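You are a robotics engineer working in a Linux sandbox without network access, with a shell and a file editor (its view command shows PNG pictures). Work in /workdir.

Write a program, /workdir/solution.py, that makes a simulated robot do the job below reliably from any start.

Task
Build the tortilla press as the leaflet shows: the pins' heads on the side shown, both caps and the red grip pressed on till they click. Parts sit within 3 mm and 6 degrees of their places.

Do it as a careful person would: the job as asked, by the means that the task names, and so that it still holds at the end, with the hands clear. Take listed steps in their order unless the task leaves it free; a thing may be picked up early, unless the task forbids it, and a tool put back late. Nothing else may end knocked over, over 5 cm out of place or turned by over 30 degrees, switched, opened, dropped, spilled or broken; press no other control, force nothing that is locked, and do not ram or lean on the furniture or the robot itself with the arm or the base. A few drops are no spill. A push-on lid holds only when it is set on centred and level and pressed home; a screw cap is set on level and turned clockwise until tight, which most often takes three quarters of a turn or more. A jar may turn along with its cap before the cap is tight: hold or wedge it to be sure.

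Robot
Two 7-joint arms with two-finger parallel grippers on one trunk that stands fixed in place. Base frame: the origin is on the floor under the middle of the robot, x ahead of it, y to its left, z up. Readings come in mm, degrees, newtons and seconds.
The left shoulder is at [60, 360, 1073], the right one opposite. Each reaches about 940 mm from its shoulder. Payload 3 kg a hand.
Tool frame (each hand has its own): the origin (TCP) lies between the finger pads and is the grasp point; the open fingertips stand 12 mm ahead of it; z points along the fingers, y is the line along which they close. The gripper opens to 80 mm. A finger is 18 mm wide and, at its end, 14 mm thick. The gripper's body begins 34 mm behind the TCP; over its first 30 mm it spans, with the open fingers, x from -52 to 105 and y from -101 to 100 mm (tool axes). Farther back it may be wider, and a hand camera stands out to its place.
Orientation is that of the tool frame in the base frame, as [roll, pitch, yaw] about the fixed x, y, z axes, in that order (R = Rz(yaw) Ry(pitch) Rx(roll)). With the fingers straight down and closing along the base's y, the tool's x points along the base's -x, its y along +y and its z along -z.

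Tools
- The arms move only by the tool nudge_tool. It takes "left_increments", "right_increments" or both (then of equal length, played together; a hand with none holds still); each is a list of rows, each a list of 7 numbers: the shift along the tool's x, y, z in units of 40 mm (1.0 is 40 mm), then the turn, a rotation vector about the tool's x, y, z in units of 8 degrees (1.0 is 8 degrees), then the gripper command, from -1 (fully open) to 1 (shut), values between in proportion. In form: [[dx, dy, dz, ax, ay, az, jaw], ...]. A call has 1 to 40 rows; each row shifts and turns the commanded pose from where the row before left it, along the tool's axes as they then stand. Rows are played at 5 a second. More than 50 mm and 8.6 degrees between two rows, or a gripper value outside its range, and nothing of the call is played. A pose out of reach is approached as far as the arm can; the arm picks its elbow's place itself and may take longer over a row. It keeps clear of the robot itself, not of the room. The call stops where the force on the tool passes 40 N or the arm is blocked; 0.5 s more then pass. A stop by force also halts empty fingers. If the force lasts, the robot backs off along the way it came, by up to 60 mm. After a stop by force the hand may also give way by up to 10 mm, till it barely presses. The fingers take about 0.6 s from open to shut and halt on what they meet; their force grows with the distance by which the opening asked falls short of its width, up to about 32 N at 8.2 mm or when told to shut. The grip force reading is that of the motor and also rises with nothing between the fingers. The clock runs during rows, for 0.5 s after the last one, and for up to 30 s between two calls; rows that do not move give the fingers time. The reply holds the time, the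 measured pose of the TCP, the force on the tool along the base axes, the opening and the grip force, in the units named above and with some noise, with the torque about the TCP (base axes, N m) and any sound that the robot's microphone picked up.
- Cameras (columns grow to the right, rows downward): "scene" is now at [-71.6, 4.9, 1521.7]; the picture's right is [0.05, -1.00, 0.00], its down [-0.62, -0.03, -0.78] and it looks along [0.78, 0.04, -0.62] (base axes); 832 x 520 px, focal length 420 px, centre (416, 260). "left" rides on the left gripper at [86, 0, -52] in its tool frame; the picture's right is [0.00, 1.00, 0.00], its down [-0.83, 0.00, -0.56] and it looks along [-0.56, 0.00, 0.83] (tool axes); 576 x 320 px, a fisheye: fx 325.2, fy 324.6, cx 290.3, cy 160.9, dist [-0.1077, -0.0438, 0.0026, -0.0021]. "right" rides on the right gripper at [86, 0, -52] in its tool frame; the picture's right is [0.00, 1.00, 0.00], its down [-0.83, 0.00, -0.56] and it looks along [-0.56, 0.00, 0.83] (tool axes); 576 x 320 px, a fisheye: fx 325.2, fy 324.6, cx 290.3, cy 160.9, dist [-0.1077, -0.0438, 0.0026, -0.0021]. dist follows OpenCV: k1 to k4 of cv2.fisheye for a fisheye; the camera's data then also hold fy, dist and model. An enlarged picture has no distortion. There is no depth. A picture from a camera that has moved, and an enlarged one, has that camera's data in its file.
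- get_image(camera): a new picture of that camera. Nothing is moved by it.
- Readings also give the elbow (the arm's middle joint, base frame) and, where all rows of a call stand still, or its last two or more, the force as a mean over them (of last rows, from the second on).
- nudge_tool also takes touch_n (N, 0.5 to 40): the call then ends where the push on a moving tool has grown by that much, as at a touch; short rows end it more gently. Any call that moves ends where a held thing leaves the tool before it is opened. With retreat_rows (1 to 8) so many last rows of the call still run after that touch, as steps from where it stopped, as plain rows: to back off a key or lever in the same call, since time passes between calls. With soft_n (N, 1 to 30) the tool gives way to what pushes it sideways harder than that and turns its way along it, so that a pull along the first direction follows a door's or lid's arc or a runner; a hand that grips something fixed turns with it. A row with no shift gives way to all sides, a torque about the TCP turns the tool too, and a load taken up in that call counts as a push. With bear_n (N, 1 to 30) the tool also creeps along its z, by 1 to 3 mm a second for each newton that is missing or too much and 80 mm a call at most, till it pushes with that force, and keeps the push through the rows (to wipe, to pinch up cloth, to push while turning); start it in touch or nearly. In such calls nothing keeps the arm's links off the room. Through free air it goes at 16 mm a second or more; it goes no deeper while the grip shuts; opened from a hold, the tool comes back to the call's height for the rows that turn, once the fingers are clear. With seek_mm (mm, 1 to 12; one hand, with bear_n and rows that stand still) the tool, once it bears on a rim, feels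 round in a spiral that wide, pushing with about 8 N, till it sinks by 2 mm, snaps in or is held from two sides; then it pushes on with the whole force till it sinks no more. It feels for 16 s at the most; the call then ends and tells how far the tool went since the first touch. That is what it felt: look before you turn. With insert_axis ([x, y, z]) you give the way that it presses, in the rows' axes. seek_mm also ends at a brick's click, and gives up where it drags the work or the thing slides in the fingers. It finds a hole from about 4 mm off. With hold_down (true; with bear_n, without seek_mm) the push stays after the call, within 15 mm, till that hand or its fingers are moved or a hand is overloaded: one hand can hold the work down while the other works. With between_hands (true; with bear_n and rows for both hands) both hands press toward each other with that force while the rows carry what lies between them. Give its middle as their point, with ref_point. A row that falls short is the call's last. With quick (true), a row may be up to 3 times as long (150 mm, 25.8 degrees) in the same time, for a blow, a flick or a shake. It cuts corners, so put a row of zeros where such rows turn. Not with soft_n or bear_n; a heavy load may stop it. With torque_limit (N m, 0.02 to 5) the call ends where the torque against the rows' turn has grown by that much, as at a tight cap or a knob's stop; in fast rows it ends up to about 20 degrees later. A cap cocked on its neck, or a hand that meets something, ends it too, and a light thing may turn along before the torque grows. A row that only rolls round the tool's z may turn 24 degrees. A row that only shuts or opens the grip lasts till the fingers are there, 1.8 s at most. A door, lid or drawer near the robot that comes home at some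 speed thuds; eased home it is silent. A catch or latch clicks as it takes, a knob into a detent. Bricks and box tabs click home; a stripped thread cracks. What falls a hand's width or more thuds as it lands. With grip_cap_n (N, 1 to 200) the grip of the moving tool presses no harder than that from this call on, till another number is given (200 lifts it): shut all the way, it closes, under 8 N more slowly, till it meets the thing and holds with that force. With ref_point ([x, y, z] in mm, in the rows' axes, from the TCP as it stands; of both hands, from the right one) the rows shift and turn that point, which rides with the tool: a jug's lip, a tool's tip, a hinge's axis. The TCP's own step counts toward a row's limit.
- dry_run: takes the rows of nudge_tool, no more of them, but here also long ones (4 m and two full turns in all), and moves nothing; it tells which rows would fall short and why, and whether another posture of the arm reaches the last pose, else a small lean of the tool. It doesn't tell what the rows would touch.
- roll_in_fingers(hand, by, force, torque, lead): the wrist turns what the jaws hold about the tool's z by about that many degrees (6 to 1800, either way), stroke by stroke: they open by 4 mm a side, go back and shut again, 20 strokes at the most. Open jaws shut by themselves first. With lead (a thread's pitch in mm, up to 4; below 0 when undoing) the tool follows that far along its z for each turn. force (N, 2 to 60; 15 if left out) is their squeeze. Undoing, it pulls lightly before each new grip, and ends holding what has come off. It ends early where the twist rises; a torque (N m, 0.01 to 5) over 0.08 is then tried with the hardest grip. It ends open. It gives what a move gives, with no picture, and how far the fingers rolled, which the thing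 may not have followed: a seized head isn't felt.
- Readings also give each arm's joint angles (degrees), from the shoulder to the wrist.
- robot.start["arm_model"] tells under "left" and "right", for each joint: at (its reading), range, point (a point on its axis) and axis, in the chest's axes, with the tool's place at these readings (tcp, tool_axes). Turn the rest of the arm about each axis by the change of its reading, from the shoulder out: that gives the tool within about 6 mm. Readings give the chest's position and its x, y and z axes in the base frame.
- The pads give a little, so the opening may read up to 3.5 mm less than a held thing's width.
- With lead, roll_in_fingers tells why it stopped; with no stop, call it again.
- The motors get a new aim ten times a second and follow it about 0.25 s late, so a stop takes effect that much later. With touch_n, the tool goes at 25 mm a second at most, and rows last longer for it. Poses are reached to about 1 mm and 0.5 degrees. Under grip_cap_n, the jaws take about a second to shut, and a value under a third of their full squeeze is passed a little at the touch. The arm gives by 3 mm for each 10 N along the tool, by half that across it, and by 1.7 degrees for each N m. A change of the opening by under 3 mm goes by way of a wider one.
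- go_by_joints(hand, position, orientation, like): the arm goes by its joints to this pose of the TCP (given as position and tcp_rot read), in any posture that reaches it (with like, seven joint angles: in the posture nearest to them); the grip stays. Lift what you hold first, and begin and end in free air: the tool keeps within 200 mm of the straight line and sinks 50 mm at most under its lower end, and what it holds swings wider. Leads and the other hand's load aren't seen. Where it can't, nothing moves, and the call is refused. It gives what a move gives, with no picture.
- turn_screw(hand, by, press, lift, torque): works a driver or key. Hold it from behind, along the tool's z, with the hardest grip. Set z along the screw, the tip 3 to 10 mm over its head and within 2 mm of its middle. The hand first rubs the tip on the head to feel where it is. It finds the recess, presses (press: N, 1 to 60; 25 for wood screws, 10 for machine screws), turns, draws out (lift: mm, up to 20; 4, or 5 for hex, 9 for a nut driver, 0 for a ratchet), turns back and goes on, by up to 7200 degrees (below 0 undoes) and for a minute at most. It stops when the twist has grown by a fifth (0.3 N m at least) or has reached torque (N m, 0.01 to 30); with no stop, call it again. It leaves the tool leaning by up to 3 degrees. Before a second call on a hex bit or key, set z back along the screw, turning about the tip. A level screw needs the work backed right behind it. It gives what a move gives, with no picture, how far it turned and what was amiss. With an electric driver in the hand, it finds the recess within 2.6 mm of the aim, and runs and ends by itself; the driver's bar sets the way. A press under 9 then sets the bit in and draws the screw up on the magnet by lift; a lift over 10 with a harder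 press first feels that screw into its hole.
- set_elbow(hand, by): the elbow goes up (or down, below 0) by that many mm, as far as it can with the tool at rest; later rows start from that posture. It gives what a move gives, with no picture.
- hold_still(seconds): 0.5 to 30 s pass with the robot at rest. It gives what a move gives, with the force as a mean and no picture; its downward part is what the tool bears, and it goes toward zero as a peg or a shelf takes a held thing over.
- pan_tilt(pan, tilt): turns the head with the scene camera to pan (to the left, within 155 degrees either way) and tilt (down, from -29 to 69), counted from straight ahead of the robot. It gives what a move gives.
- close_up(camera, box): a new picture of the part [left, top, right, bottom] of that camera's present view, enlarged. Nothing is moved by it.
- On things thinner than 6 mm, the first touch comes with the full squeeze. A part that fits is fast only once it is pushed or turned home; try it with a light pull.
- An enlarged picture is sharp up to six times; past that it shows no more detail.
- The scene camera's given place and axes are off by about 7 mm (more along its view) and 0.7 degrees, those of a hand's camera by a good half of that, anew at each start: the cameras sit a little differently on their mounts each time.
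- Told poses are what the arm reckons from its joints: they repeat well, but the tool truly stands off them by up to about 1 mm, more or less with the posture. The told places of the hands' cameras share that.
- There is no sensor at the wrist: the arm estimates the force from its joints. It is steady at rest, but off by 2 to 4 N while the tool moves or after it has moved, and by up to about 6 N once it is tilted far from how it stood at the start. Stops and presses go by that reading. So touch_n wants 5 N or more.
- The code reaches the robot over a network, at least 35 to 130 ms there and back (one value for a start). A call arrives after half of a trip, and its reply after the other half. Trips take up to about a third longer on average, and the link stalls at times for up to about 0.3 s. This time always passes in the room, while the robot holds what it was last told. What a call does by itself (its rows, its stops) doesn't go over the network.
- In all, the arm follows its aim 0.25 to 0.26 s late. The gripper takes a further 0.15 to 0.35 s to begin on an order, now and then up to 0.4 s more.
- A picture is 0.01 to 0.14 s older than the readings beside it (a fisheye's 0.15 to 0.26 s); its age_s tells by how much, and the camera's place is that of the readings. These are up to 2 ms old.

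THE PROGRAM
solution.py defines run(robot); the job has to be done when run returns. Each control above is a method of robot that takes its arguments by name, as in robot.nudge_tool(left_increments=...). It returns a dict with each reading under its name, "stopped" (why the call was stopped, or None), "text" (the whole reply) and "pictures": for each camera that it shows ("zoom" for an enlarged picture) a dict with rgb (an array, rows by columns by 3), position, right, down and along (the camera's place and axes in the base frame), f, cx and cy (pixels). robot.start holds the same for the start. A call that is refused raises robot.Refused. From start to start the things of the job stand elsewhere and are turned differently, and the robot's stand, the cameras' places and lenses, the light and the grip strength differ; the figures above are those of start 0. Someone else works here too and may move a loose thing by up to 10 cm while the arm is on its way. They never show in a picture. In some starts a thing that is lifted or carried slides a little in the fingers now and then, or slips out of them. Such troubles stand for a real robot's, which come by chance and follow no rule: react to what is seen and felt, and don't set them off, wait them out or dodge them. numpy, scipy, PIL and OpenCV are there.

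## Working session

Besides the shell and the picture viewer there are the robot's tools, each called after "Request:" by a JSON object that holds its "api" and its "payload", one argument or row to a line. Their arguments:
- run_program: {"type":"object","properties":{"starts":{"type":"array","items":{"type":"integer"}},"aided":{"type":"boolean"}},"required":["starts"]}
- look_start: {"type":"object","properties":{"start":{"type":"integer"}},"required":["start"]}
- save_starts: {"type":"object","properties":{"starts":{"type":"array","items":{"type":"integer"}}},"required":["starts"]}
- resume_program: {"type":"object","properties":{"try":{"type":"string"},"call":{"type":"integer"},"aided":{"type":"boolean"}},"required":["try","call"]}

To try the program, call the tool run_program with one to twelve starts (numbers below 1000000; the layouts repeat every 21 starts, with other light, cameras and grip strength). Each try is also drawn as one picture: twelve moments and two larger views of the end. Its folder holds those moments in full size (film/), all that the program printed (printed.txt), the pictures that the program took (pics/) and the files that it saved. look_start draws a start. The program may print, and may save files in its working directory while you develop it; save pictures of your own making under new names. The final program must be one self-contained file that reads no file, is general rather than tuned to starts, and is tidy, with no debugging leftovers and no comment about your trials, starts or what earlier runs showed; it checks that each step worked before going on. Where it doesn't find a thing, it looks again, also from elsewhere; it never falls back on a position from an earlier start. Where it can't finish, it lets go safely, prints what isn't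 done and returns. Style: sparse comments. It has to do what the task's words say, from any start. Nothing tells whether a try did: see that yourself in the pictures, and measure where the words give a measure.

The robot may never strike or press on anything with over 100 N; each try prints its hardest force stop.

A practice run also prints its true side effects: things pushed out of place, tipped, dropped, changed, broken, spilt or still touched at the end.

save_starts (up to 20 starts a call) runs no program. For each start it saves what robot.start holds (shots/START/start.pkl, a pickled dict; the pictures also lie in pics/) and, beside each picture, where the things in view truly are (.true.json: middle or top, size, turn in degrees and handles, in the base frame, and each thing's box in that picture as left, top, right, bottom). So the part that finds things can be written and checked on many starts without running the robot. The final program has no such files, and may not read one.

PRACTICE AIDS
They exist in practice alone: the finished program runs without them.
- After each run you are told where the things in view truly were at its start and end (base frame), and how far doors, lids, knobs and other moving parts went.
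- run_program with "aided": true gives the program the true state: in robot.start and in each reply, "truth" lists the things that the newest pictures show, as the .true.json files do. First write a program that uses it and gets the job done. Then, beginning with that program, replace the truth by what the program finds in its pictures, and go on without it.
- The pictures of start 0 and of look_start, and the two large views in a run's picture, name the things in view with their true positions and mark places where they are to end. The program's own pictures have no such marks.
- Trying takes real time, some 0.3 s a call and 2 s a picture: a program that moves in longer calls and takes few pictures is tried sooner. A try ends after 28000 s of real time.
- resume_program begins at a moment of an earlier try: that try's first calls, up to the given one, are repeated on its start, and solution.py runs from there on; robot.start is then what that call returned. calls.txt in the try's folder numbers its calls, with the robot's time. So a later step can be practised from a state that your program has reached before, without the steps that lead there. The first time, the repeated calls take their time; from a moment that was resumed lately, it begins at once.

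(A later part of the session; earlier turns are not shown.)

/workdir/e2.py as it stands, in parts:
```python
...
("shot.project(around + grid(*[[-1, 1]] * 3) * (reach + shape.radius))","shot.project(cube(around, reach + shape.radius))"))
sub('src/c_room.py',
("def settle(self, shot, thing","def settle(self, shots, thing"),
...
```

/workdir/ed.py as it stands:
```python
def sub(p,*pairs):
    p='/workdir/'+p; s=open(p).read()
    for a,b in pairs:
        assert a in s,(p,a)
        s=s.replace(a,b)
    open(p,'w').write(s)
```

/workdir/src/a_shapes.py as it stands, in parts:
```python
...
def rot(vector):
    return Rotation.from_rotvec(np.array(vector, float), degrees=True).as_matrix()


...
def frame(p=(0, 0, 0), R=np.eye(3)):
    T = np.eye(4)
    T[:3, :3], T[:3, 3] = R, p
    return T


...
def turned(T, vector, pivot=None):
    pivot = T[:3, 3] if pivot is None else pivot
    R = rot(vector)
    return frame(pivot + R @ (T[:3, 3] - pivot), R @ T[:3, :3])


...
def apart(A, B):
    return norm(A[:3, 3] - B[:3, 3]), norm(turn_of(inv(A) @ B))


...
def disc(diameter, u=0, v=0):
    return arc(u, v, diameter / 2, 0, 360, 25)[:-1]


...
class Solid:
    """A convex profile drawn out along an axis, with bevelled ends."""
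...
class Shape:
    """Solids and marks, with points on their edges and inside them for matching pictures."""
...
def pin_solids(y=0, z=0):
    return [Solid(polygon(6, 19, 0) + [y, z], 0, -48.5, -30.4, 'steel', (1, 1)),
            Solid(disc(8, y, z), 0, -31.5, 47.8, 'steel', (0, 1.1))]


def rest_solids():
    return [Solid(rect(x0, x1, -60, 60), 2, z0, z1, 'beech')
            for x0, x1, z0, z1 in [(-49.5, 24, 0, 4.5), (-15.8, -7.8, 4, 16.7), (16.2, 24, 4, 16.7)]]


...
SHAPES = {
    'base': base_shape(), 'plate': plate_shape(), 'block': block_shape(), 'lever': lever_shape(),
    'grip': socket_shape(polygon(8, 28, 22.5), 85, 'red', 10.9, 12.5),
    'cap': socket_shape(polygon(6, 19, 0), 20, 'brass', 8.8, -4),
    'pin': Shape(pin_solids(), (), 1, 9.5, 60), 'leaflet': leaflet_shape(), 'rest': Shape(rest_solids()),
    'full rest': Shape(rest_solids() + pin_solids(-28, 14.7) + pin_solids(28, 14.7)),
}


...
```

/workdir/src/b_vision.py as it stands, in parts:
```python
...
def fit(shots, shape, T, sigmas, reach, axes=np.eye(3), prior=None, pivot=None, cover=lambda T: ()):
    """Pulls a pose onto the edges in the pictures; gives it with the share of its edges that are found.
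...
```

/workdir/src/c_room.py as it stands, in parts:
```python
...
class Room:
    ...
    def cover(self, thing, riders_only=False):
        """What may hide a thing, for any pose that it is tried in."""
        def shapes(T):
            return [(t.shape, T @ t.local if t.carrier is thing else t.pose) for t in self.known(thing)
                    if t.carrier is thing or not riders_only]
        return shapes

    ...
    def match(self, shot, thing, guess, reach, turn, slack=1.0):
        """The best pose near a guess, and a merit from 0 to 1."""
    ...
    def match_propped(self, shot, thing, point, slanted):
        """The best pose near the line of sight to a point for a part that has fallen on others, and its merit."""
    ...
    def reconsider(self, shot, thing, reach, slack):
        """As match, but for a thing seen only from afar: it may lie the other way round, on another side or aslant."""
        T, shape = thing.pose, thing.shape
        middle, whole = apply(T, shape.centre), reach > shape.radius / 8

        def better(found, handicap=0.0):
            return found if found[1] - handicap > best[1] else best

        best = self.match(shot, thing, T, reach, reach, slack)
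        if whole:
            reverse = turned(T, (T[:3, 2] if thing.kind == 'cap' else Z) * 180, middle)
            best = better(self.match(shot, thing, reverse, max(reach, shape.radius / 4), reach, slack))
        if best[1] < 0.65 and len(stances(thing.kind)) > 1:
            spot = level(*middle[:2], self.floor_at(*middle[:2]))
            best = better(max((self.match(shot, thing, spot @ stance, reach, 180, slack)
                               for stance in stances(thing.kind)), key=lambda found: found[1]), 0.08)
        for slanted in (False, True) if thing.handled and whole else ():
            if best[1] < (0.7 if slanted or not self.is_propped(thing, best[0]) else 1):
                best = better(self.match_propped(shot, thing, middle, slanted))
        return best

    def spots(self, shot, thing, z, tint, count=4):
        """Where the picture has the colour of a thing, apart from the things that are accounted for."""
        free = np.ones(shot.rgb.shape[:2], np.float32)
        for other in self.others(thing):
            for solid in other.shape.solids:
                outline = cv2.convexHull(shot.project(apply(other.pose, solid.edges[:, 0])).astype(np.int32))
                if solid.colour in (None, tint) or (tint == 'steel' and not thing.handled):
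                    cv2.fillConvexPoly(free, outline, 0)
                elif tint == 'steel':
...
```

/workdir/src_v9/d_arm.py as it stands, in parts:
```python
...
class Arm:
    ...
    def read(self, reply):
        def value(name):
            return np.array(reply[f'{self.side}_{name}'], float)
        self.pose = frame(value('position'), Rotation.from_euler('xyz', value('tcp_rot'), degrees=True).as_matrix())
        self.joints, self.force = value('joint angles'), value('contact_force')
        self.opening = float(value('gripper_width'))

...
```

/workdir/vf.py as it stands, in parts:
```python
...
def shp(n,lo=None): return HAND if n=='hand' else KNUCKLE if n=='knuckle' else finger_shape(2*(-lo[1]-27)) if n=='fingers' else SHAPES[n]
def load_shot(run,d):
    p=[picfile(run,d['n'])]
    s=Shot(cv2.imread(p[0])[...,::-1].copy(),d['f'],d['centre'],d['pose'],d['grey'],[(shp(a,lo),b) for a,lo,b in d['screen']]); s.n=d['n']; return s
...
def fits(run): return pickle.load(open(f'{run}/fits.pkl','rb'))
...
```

```bash
cd /workdir; cat sheet.py; python3 sheet.py 044_start107 200 201 202 233 234 235; cat vf.py | head -40; cat dr.py
```

```text
import sys,glob,cv2,numpy as np
run=glob.glob(f'runs/{sys.argv[1]}*')[0]
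ims=[]
for n in sys.argv[2:]:
    f=glob.glob(f'{run}/pics/{int(n):03d}_*.png')[0]; im=cv2.imread(f); im=cv2.resize(im,(int(im.shape[1]*360/im.shape[0]),360),interpolation=cv2.INTER_AREA)
    cv2.putText(im,n,(5,25),0,0.9,(0,255,255),2); ims.append(im)
rows=[];cur=[]
for im in ims:
    if sum(i.shape[1] for i in cur)+im.shape[1]>1600: rows.append(np.hstack(cur));cur=[]
    cur.append(im)
rows.append(np.hstack(cur)); W=max(r.shape[1] for r in rows)
cv2.imwrite('pics/a.png',np.vstack([np.pad(r,((0,0),(0,W-r.shape[1]),(0,0))) for r in rows]))
import sys,pickle,glob
exec(''.join(open(f).read() for f in sorted(glob.glob('/workdir/src/[a-h]_*.py'))))
np.set_printoptions(precision=2, suppress=True, linewidth=200)
def shp(n,lo=None): return HAND if n=='hand' else KNUCKLE if n=='knuckle' else finger_shape(2*(-lo[1]-27)) if n=='fingers' else SHAPES[n]
def load_shot(run,d):
    p=[picfile(run,d['n'])]
    s=Shot(cv2.imread(p[0])[...,::-1].copy(),d['f'],d['centre'],d['pose'],d['grey'],[(shp(a,lo),b) for a,lo,b in d['screen']]); s.n=d['n']; return s
def picfile(run,n):
    calls=[int(l.split()[0]) for l in open(run+'/calls.txt') if 'close_up' in l]; files=sorted(glob.glob(run+'/pics/*_zoom.png'),key=lambda f:int(f.split('/')[-1].split('_')[0]))
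    return dict(zip(calls[::-1],files[::-1]))[n]
def draw(im,shot,shape,T,cover,col=None):
    p,n,w=shot.edges(shape,T,cover,500)
    if len(p):
        for q,a in zip(shot.project(apply(T,p)),w): cv2.circle(im,tuple(np.round(q*8).astype(int)),7,col or ((0,255,0) if a==1 else (0,160,255)),-1,cv2.LINE_AA,3)
def sheet(ims,name='pics/a.png',cols=3,h=520):
    ims=[cv2.resize(i,(int(i.shape[1]*h/i.shape[0]),h),interpolation=cv2.INTER_AREA) for i in ims]
    rows=[np.hstack(ims[k:k+cols]) for k in range(0,len(ims),cols)]; W=max(r.shape[1] for r in rows)
    cv2.imwrite(name,np.vstack([np.pad(r,((0,0),(0,W-r.shape[1]),(0,0))) for r in rows])[...,::-1])
def fits(run): return pickle.load(open(f'{run}/fits.pkl','rb'))
if __name__=='__main__':
    run=glob.glob(f'runs/{sys.argv[1]}*')[0]; F=fits(run); ims=[]
    for n in map(int,sys.argv[2:]):
        best={}
        for f in F:
            for d in f['shots']:
                if d['n']==n and (f['kind'] not in best or f['support']>best[f['kind']][0]['support']): best[f['kind']]=f,d
        im=None
        for k,(f,d) in best.items():
            s=load_shot(run,d); im=s.rgb.copy() if im is None else im
            if k!='fingers': draw(im,s,SHAPES[k],f['U'],[(shp(a),b) for a,b in f['cover']])
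        if im is None: im=cv2.imread(picfile(run,n))[...,::-1].copy()
        cv2.putText(im,str(n),(5,25),0,.8,(255,255,0),2); ims.append(im)
    sheet(ims,cols=3 if len(ims)!=4 else 2,h=520 if len(ims)>2 else 700)
import sys,json,time
from vf import *
class Stub(Body):
    def __init__(s,run,first,err):
        s.files=[f for f in sorted(glob.glob(run+'/pics/*.json')) if 'true' not in f][first:]; s.scene_error=err
    def call(s,name,**k):
        f=s.files.pop(0); d=json.load(open(f)); d['rgb']=cv2.imread(f[:-4]+'png')[...,::-1].copy()
        return {'pictures':{'scene':d,'zoom':d}}
def case(f):
    run=f.rsplit('/',1)[0]; d=pickle.load(open(f,'rb')); S=d['snap']
    calls=[l.split() for l in open(run+'/calls.txt')]
    k=sum(c[-1]=='get_image' and int(c[0])<S['n'] for c in calls)
    files=[g for g in sorted(glob.glob(run+'/pics/*.json')) if 'true' not in g]
    first=[i for i,g in enumerate(files) if 'scene' in g][k]
    R=Room(); R.top,R.front,R.right=S['room']
    for t,(l,c) in zip(R.things,S['things']): t.local,t.carrier=l,(R.base if c=='base' else None)
    if R.things[d['thing']] is R.plate:
        S0=pickle.load(open(glob.glob(run+'/ck_plate*')[0],'rb')); R.base.local=S0['things'][1][0]
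    shot=Stub(run,first,S['scene_error']).panorama(R.front+230)
    return R,R.things[d['thing']],shot,d
if __name__=='__main__':
    ims=[]
    for f in sys.argv[2:]:
        R,t,shot,d=case(f); t.local=None; t.handled=True; t0=time.time()
        log=[]; orig=R.candidates
        def cand(*a):
            for T,m in orig(*a): log.append(m); yield T,m
        R.candidates=cand
        R.find(shot,t,0.25)
        tr=[(np.array(x['centre']),x['yaw'],x['tilt']) for x in d['truth'] if x['name'].split()[-1]==t.kind]
        s='none'
        if t.local is not None:
            c=apply(t.pose,t.shape.centre); b=min(tr,key=lambda x:norm(x[0]-c))
            s=f'err {(c-b[0]).round(1)} yaw {yaw_of(t.pose):.0f}/{b[1]} tilt {np.degrees(np.arccos(t.pose[2,2])):.0f}/{b[2]} propped {R.is_propped(t,t.pose)}'
            im=shot.rgb.copy(); draw(im,shot,t.shape,t.pose,R.cover(t)(t.pose)); p=shot.project(c).astype(int); h=int(t.shape.radius*1.6+50)
            ims.append(np.pad(im,((400,400),(400,400),(0,0)))[p[1]+400-h:p[1]+400+h,p[0]+400-h:p[0]+400+h])
        print(f.split('start')[1],s,f'{time.time()-t0:.0f}s',' '.join(f'{m:.2f}'[-3:] for m in log[-7:]),len(log),flush=True)
    if ims: sheet(ims,sys.argv[1],4,380)Traceback (most recent call last):
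  File "/workdir/sheet.py", line 5, in <module>
    f=glob.glob(f'{run}/pics/{int(n):03d}_*.png')[0]; im=cv2.imread(f); im=cv2.resize(im,(int(im.shape[1]*360/im.shape[0]),360),interpolation=cv2.INTER_AREA)
      ~~~~~~~~~~~~~~~~~~~~~~~~~~~~~~~~~~~~~~~~~~~^^^
IndexError: list index out of range
```

```bash
cd /workdir; python3 vf.py 044_start107 200 201 202 233 234 235; sed -n 120,221p src/a_shapes.py
```

```text
    def __init__(self, profile, axis, lo, hi, colour=None, bevels=(0, 0)):
        mid, half = (profile.max(0) + profile.min(0)) / 2, np.ptp(profile, axis=0) / 2
        layers = [(lo, bevels[0]), (lo + bevels[0], 0), (hi - bevels[1], 0), (hi, bevels[1])]
        rings = np.array([lift(mid + (profile - mid) * (1 - b / half), axis, w) for w, b in dict.fromkeys(layers)])
        ahead = np.roll(rings, -1, 1)
        sides = unit(np.cross(ahead[:-1] - rings[:-1], rings[1:] - rings[:-1]))
        sides *= np.sign(((rings[:-1] - rings.mean((0, 1))) * sides).sum(-1))[..., None]
        end = lift(0 * profile, axis, 1)[None]
        faces = np.concatenate([-end, sides, end])
        around = np.stack([rings, ahead, faces[:-1], faces[1:]], 2)
        along = np.stack([rings[:-1], rings[1:], sides, np.roll(sides, 1, 1)], 2)
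        self.edges = np.concatenate([around, along]).reshape(-1, 4, 3)
        self.normals = np.vstack([sides.reshape(-1, 3), -end[0, 0], end[0, 0]])
        self.offsets = np.r_[(sides * rings[:-1]).sum(-1).ravel(), -lo, hi]
        self.lo, self.hi = rings.min((0, 1)), rings.max((0, 1))
        self.colour = colour

    def distance(self, points):
        outside = norm(np.maximum(np.maximum(self.lo - points, points - self.hi), 0), axis=1)
        near = outside < 25
        outside[near] = np.maximum(np.where(outside[near] > 0, outside[near], -np.inf),
                                   (points[near] @ self.normals.T - self.offsets).max(1))
        return outside

    def blocks(self, points, rays):
        hit = norm(np.cross((self.lo + self.hi) / 2 - points, rays), axis=1) < norm(self.hi - self.lo) / 2
        rate = rays[hit] @ self.normals.T
        t = (self.offsets - 0.15 - points[hit] @ self.normals.T) / np.where(abs(rate) < 1e-9, 1e-9, rate)
        hit[hit] = np.maximum(np.where(rate < 0, t, 0).max(1), 0) < np.where(rate >= 0, t, 1e9).min(1)
        return hit


def mark(a, b, normal):
    """Lines drawn on a face."""
    a, b, normal = np.broadcast_arrays(np.atleast_2d(a), b, normal)
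    return np.stack([a, b, normal, normal], 1).astype(float)


def hole(diameter, u, v, axis, w, side):
    ring = lift(disc(diameter, u, v), axis, w)
    return mark(ring, np.roll(ring, -1, 0), np.eye(3)[axis] * side)


def groove(profile, x):
    ring = lift(profile, 0, x)
    ahead = np.roll(ring, -1, 0)
    return mark(ring, ahead, unit((ring + ahead) * [0, 1, 1]))


class Shape:
    """Solids and marks, with points on their edges and inside them for matching pictures."""

    def __init__(self, solids, marks=(), step=2.0, height=0.0, period=None, outline=True):
        self.solids, self.height, self.period = solids, height, period
        features = [s.edges for s in solids if outline] + list(marks)
        edges = np.concatenate(features)
        counts = np.maximum(1, np.round(norm(edges[:, 1] - edges[:, 0], axis=1) / step)).astype(int)
        a, b, self.face1, self.face2 = np.repeat(edges, counts, 0).transpose(1, 0, 2)
        self.points = a + (b - a) * np.concatenate([(np.arange(n) + 0.5) / n for n in counts])[:, None]
        self.tangents = unit(b - a)
        self.feature = np.repeat(np.repeat(np.arange(len(features)), list(map(len, features))), counts)
        self.drawn = self.feature >= len(features) - len(marks)
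        self.sharp = (self.face1 * self.face2).sum(1) < 0.87
        self.lo, self.hi = np.min([s.lo for s in solids], 0), np.max([s.hi for s in solids], 0)
        self.centre, self.radius = (self.lo + self.hi) / 2, norm(self.hi - self.lo) / 2
        self.corners = grid(*zip(self.lo, self.hi))
        self.skin = thinned(self.points[~self.drawn], 400)
        self.inner = {}
        for colour in sorted({s.colour for s in solids} - {None}):
            own = [s for s in solids if s.colour == colour]
            cloud = np.vstack([s.lo + (s.hi - s.lo) * grid(*[np.linspace(0.1, 0.9, 5)] * 3) for s in own])
            self.inner[colour] = thinned(cloud[np.min([s.distance(cloud) for s in own], 0) < -0.5], 97)

    def distance(self, points):
        return np.min([s.distance(points) for s in self.solids], 0)


def base_shape():
    solids = [Solid(rounded(-126, 126, -85, 85, 2.3), 2, 2.4, 32.5, 'brown', (1.8, 1.8)),
              Solid(rect(118, 122, 30, 93.9), 1, -17, 17, 'brown')]
    marks = []
    for (x, top, z), y in itertools.product([(-109.2, 78.7, 62.6), (105.2, 110, 94)], (-25.05, 25.05)):
        profile = np.vstack([[[x - 17, 30], [x + 17, 30]], arc(x + 7, top - 10, 10, 0, 90, 7),
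                             arc(x - 7, top - 10, 10, 90, 180, 7)])
        solids.append(Solid(profile, 1, y - 8.05, y + 8.05, 'brown', (1, 1)))
        for side in (-1, 1):
            marks.append(hole(11.2, x, z, 1, y + 8.05 * side, side))
    return Shape(solids, marks)


def plate_shape():
    arm = np.vstack([[[35.2, 20], [35.2, 41.9]], arc(-92.65, 30.95, 10.95, 90, 270, 13)])
    return Shape([Solid(rounded(-72.8, 103.6, -85, 85, 6), 2, 0, 20, 'brown', (1.4, 1.4)),
                  Solid(arm, 1, -16, 16, 'beech', (0.5, 0.5)),
                  Solid(disc(16, -53.3), 2, 40, 50, None, (0, 0.5))]
                 + [Solid(disc(8, 71.7, y), 2, 19, 32.1, 'beech', (0, 0.5)) for y in (-15, 15)],
                 [hole(11.1, -91.3, 30.3, 1, 16 * side, side) for side in (-1, 1)])


def block_shape():
    return Shape([Solid(rect(-20, 20, -28, 28), 2, -15, 15, 'teal', (1, 1))],
```

View /workdir/pics/a.png

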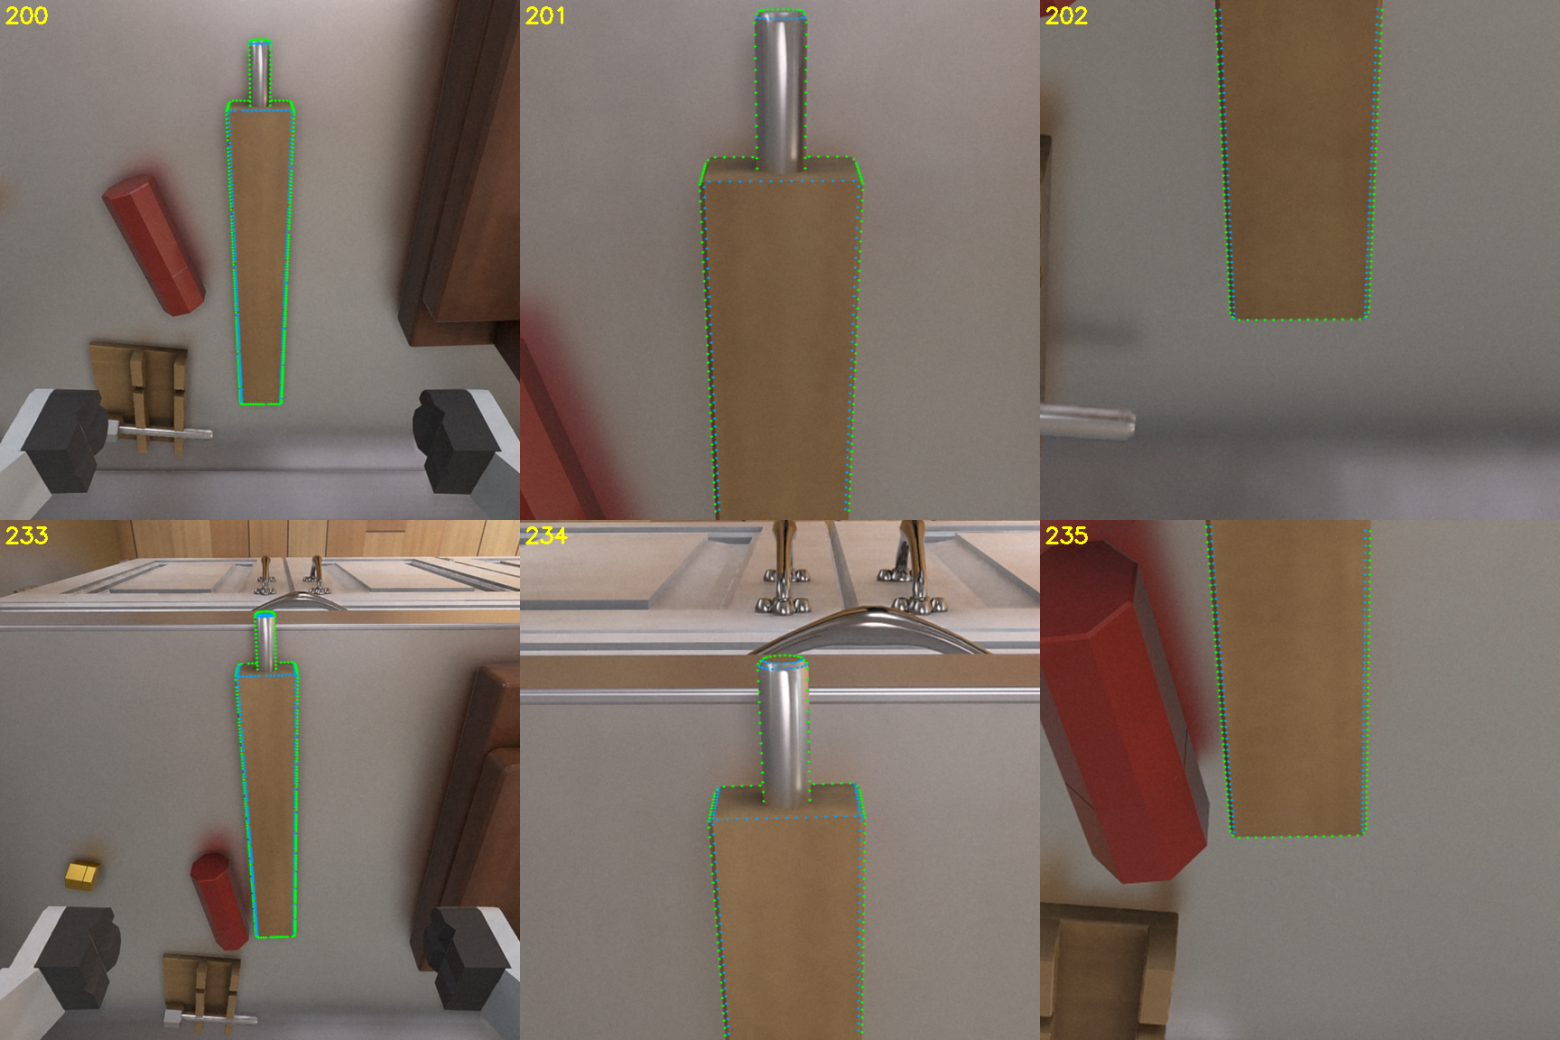

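```bash
cd /workdir; cat > st.py <<'E'
from vf import *
import re
STUB=Shape([Solid(disc(9.8), 0, -127, -100)],(),1)
for run in sorted(glob.glob('runs/044_*')):
    L=open(run+'/printed.txt').read()
    F=fits(run)
    for n in [int(m)+1 for m in re.findall(r'\[(\d+) \d+s\] inspect \w+ lever 25',L)]:
        C=[f for f in F if f['kind']=='lever' and len(f['shots'])==1 and f['shots'][0]['n']==n]
        final=[f for f in F if f['kind']=='lever' and len(f['shots'])>1 and f['shots'][0]['n']==n][0]
        s=load_shot(run,C[0]['shots'][0]); out=[]
        for same in (1,-1):
            f=max([f for f in C if same*f['U'][:3,0]@final['U'][:3,0]>0],key=lambda f:f['support'])
            cov=[(shp(a),b) for a,b in f['cover']]
            out.append((f['support'],fit([s],STUB,f['U'],[0.3]*6,1,cover=lambda U:[(SHAPES['lever'],U)]+cov)[1]))
        print(run,n,np.array(out).ravel())
E
python3 st.py; cat /tmp/fa.txt /tmp/fb.txt | cut -c1-150 | awk '{print $1}' | sort | uniq -c
```

```text
runs/044_start1 175 [0.79 0.77 0.65 0.17]
runs/044_start1 206 [0.7  0.42 0.78 0.08]
runs/044_start107 200 [0.88 0.81 0.79 0.05]
runs/044_start107 233 [0.88 0.5  0.82 0.  ]
runs/044_start11 232 [0.82 0.57 0.76 0.01]
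runs/044_start11 263 [0.82 0.55 0.76 0.22]
runs/044_start12 192 [0.87 0.52 0.81 0.08]
runs/044_start12 224 [0.8  0.55 0.8  0.09]
runs/044_start3 188 [0.85 0.48 0.81 0.01]
runs/044_start3 219 [0.84 0.66 0.81 0.04]
runs/044_start4 195 [0.85 0.7  0.82 0.09]
runs/044_start4 227 [0.86 0.68 0.84 0.02]
      1 0
      1 1
      1 10
      1 11
      1 12
      1 13
      1 14
      1 15
      1 16
      1 17
      1 18
      1 19
      1 2
      1 3
      1 4
      1 5
      1 6
      1 7
      1 8
      1 9
```

```bash
cd /workdir; cat /tmp/fa.txt /tmp/fb.txt | cut -c1-150; python3 - <<'E'
from ed import sub
sub('src/a_shapes.py',("""    'full rest': Shape(rest_solids() + pin_solids(-28, 14.7) + pin_solids(28, 14.7)),
""","""    'full rest': Shape(rest_solids() + pin_solids(-28, 14.7) + pin_solids(28, 14.7)),
    'stub': Shape([Solid(disc(9.8), 0, -127, -100)], (), 1),
"""))
sub('src/c_room.py',("""                best = better(self.match_propped(shot, thing, middle, slanted))
        return best
""","""                best = better(self.match_propped(shot, thing, middle, slanted))
        if thing.kind == 'lever' and whole:
            reverse = self.match(shot, thing, best[0] @ frame(X * 28, rot(Z * 180)), 5, 1, slack)
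            if self.stub_seen(shot, thing, reverse[0]) > self.stub_seen(shot, thing, best[0]) + 0.15:
                return reverse
        return best

    def stub_seen(self, shot, lever, T):
        \"\"\"From above, only the steel stub tells the lever's ends apart.\"\"\"
        return fit([shot], SHAPES['stub'], T, [0.3] * 6, 1, cover=lambda U: [(lever.shape, U), *self.cover(lever)(U)])[1]
"""),
("""        if whole:
            reverse = turned(T, (T[:3, 2] if thing.kind == 'cap' else Z) * 180, middle)
            best = better(self.match(shot, thing, reverse, max(reach, shape.radius / 4), reach, slack))
""","""        if whole:
            reverse = turned(T, (T[:3, 2] if thing.kind == 'cap' else Z) * 180, middle)
            best = better(self.match(shot, thing, reverse, max(reach, shape.radius / 4), reach, slack))
"""))
E
awk 'length>120' src/*.py
```

```text
0 ok ['grip'] rows 2128 calls 196 cpu 11 front 502.0 gap/spare/j4 [62. 21. 50.] swings 3
1 ok ['grip'] rows 1930 calls 188 cpu 14 front 498.0 gap/spare/j4 [69. 12. 47.] swings 0
2 ok ['grip'] rows 1986 calls 183 cpu 30 front 502.0 gap/spare/j4 [15. 20. 43.] swings 2
3 ok ['grip'] rows 1902 calls 173 cpu 29 front 504.0 gap/spare/j4 [20.  6. 39.] swings 2
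4 ok ['grip'] rows 1819 calls 174 cpu 25 front 548.0 gap/spare/j4 [27.  9. 45.] swings 6
5 ok ['grip'] rows 1683 calls 161 cpu 9 front 500.0 gap/spare/j4 [16. 34. 54.] swings 4
6 ok ['grip'] rows 2168 calls 194 cpu 28 front 496.0 gap/spare/j4 [70. 10. 50.] swings 4
7 ok ['grip'] rows 1882 calls 173 cpu 10 front 502.0 gap/spare/j4 [28. 22. 48.] swings 4
8 ok ['grip'] rows 2055 calls 191 cpu 17 front 550.0 gap/spare/j4 [42. 16. 41.] swings 3
9 ok ['grip'] rows 2075 calls 185 cpu 15 front 508.0 gap/spare/j4 [29. 17. 53.] swings 4
10 ok ['grip'] rows 1796 calls 174 cpu 10 front 504.0 gap/spare/j4 [15. 12. 57.] swings 2
11 ok ['grip'] rows 2223 calls 202 cpu 29 front 506.0 gap/spare/j4 [14.  6. 49.] swings 5
12 ok ['grip'] rows 2036 calls 204 cpu 104 front 500.0 gap/spare/j4 [18. 24. 40.] swings 13
13 ok ['grip'] rows 1977 calls 185 cpu 15 front 602.0 gap/spare/j4 [44.  9. 43.] swings 4
14 ok ['grip'] rows 1982 calls 172 cpu 12 front 508.0 gap/spare/j4 [33. 21. 46.] swings 1
15 ok ['grip'] rows 1841 calls 174 cpu 12 front 502.0 gap/spare/j4 [33. 14. 61.] swings 3
16 ok ['grip'] rows 1825 calls 175 cpu 14 front 508.0 gap/spare/j4 [68. 22. 50.] swings 1
17 ok ['grip'] rows 1872 calls 182 cpu 18 front 496.0 gap/spare/j4 [16. 20. 41.] swings 14
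18 ok ['grip'] rows 1932 calls 176 cpu 18 front 502.0 gap/spare/j4 [32.  8. 35.] swings 4
19 ok ['grip'] rows 1953 calls 188 cpu 24 front 502.0 gap/spare/j4 [28. 14. 48.] swings 6
        return fit([shot], SHAPES['stub'], T, [0.3] * 6, 1, cover=lambda U: [(lever.shape, U), *self.cover(lever)(U)])[1]
```

```bash
cd /workdir; python3 - <<'E'
from ed import sub
sub('src/c_room.py',("""        return fit([shot], SHAPES['stub'], T, [0.3] * 6, 1, cover=lambda U: [(lever.shape, U), *self.cover(lever)(U)])[1]
""","""        cover = [(lever.shape, T), *self.cover(lever)(T)]
        return fit([shot], SHAPES['stub'], T, [0.3] * 6, 1, cover=lambda _: cover)[1]
"""),("""        if whole:
            reverse = turned""","""        if whole and thing.kind != 'lever':
            reverse = turned"""),("""        if thing.kind == 'lever' and whole:""","""        if whole and thing.kind == 'lever':"""))
E
grep -v "match\| fit \|^\[[0-9]* [0-9]*s\]     " runs/043_start7/printed.txt | grep -v "^\.\.\." | cut -c1-150 | sed -n 20,62p; python3 vf.py 043_start7 63 65 72; ls runs/043_start7 | head -30
```

```text
[27 49s] free_hands
[27 49s] SETBACK the plate has slipped out of the hand
[27 49s] let_go left
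[30 58s] overview
[34 58s]    top 914.1 front 502.0 right -458.0
[34 58s] STEP plate cpu 91
[34 58s] look_about plate
[36 92s] locate plate
[37 125s] inspect right plate 25 0.7
[38 125s] SETBACK the plate is not where it was
Setback: the plate is not where it was.
[38 125s] free_hands
[39 144s] overview
[43 144s]    top 914.1 front 502.0 right -458.0
[43 144s] STEP plate cpu 187
[43 144s] look_about plate
[45 177s] locate plate
[46 210s] inspect right plate 25 0.7
[47 210s] SETBACK the plate is not where it was
Setback: the plate is not where it was.
[47 210s] free_hands
[48 229s] overview
[52 229s]    top 914.1 front 502.0 right -458.0
[52 229s] STEP plate cpu 283
[52 229s] look_about plate
[54 263s] locate plate
[55 296s] inspect right plate 25 0.7
[56 296s] SETBACK the plate is not where it was
Setback: the plate is not where it was.
[56 296s] free_hands
[57 316s] overview
[61 316s]    top 914.1 front 502.0 right -458.0
[61 316s] STEP plate cpu 377
[61 316s] look_about plate
[63 350s] locate plate
[64 383s] inspect right plate 25 0.7
[65 383s] SETBACK the plate is not where it was
Setback: the plate is not where it was.
[65 383s] free_hands
[66 402s] overview
[70 402s]    top 914.1 front 502.0 right -458.0
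[70 402s] STEP plate cpu 476
[70 402s] look_about plate
calls.txt
ck_plate_12.pkl
ck_plate_34.pkl
ck_plate_43.pkl
ck_plate_52.pkl
ck_plate_61.pkl
ck_plate_70.pkl
ck_plate_79.pkl
film
film.png
fits.pkl
moves.pkl
pics
printed.txt
solution.py
```

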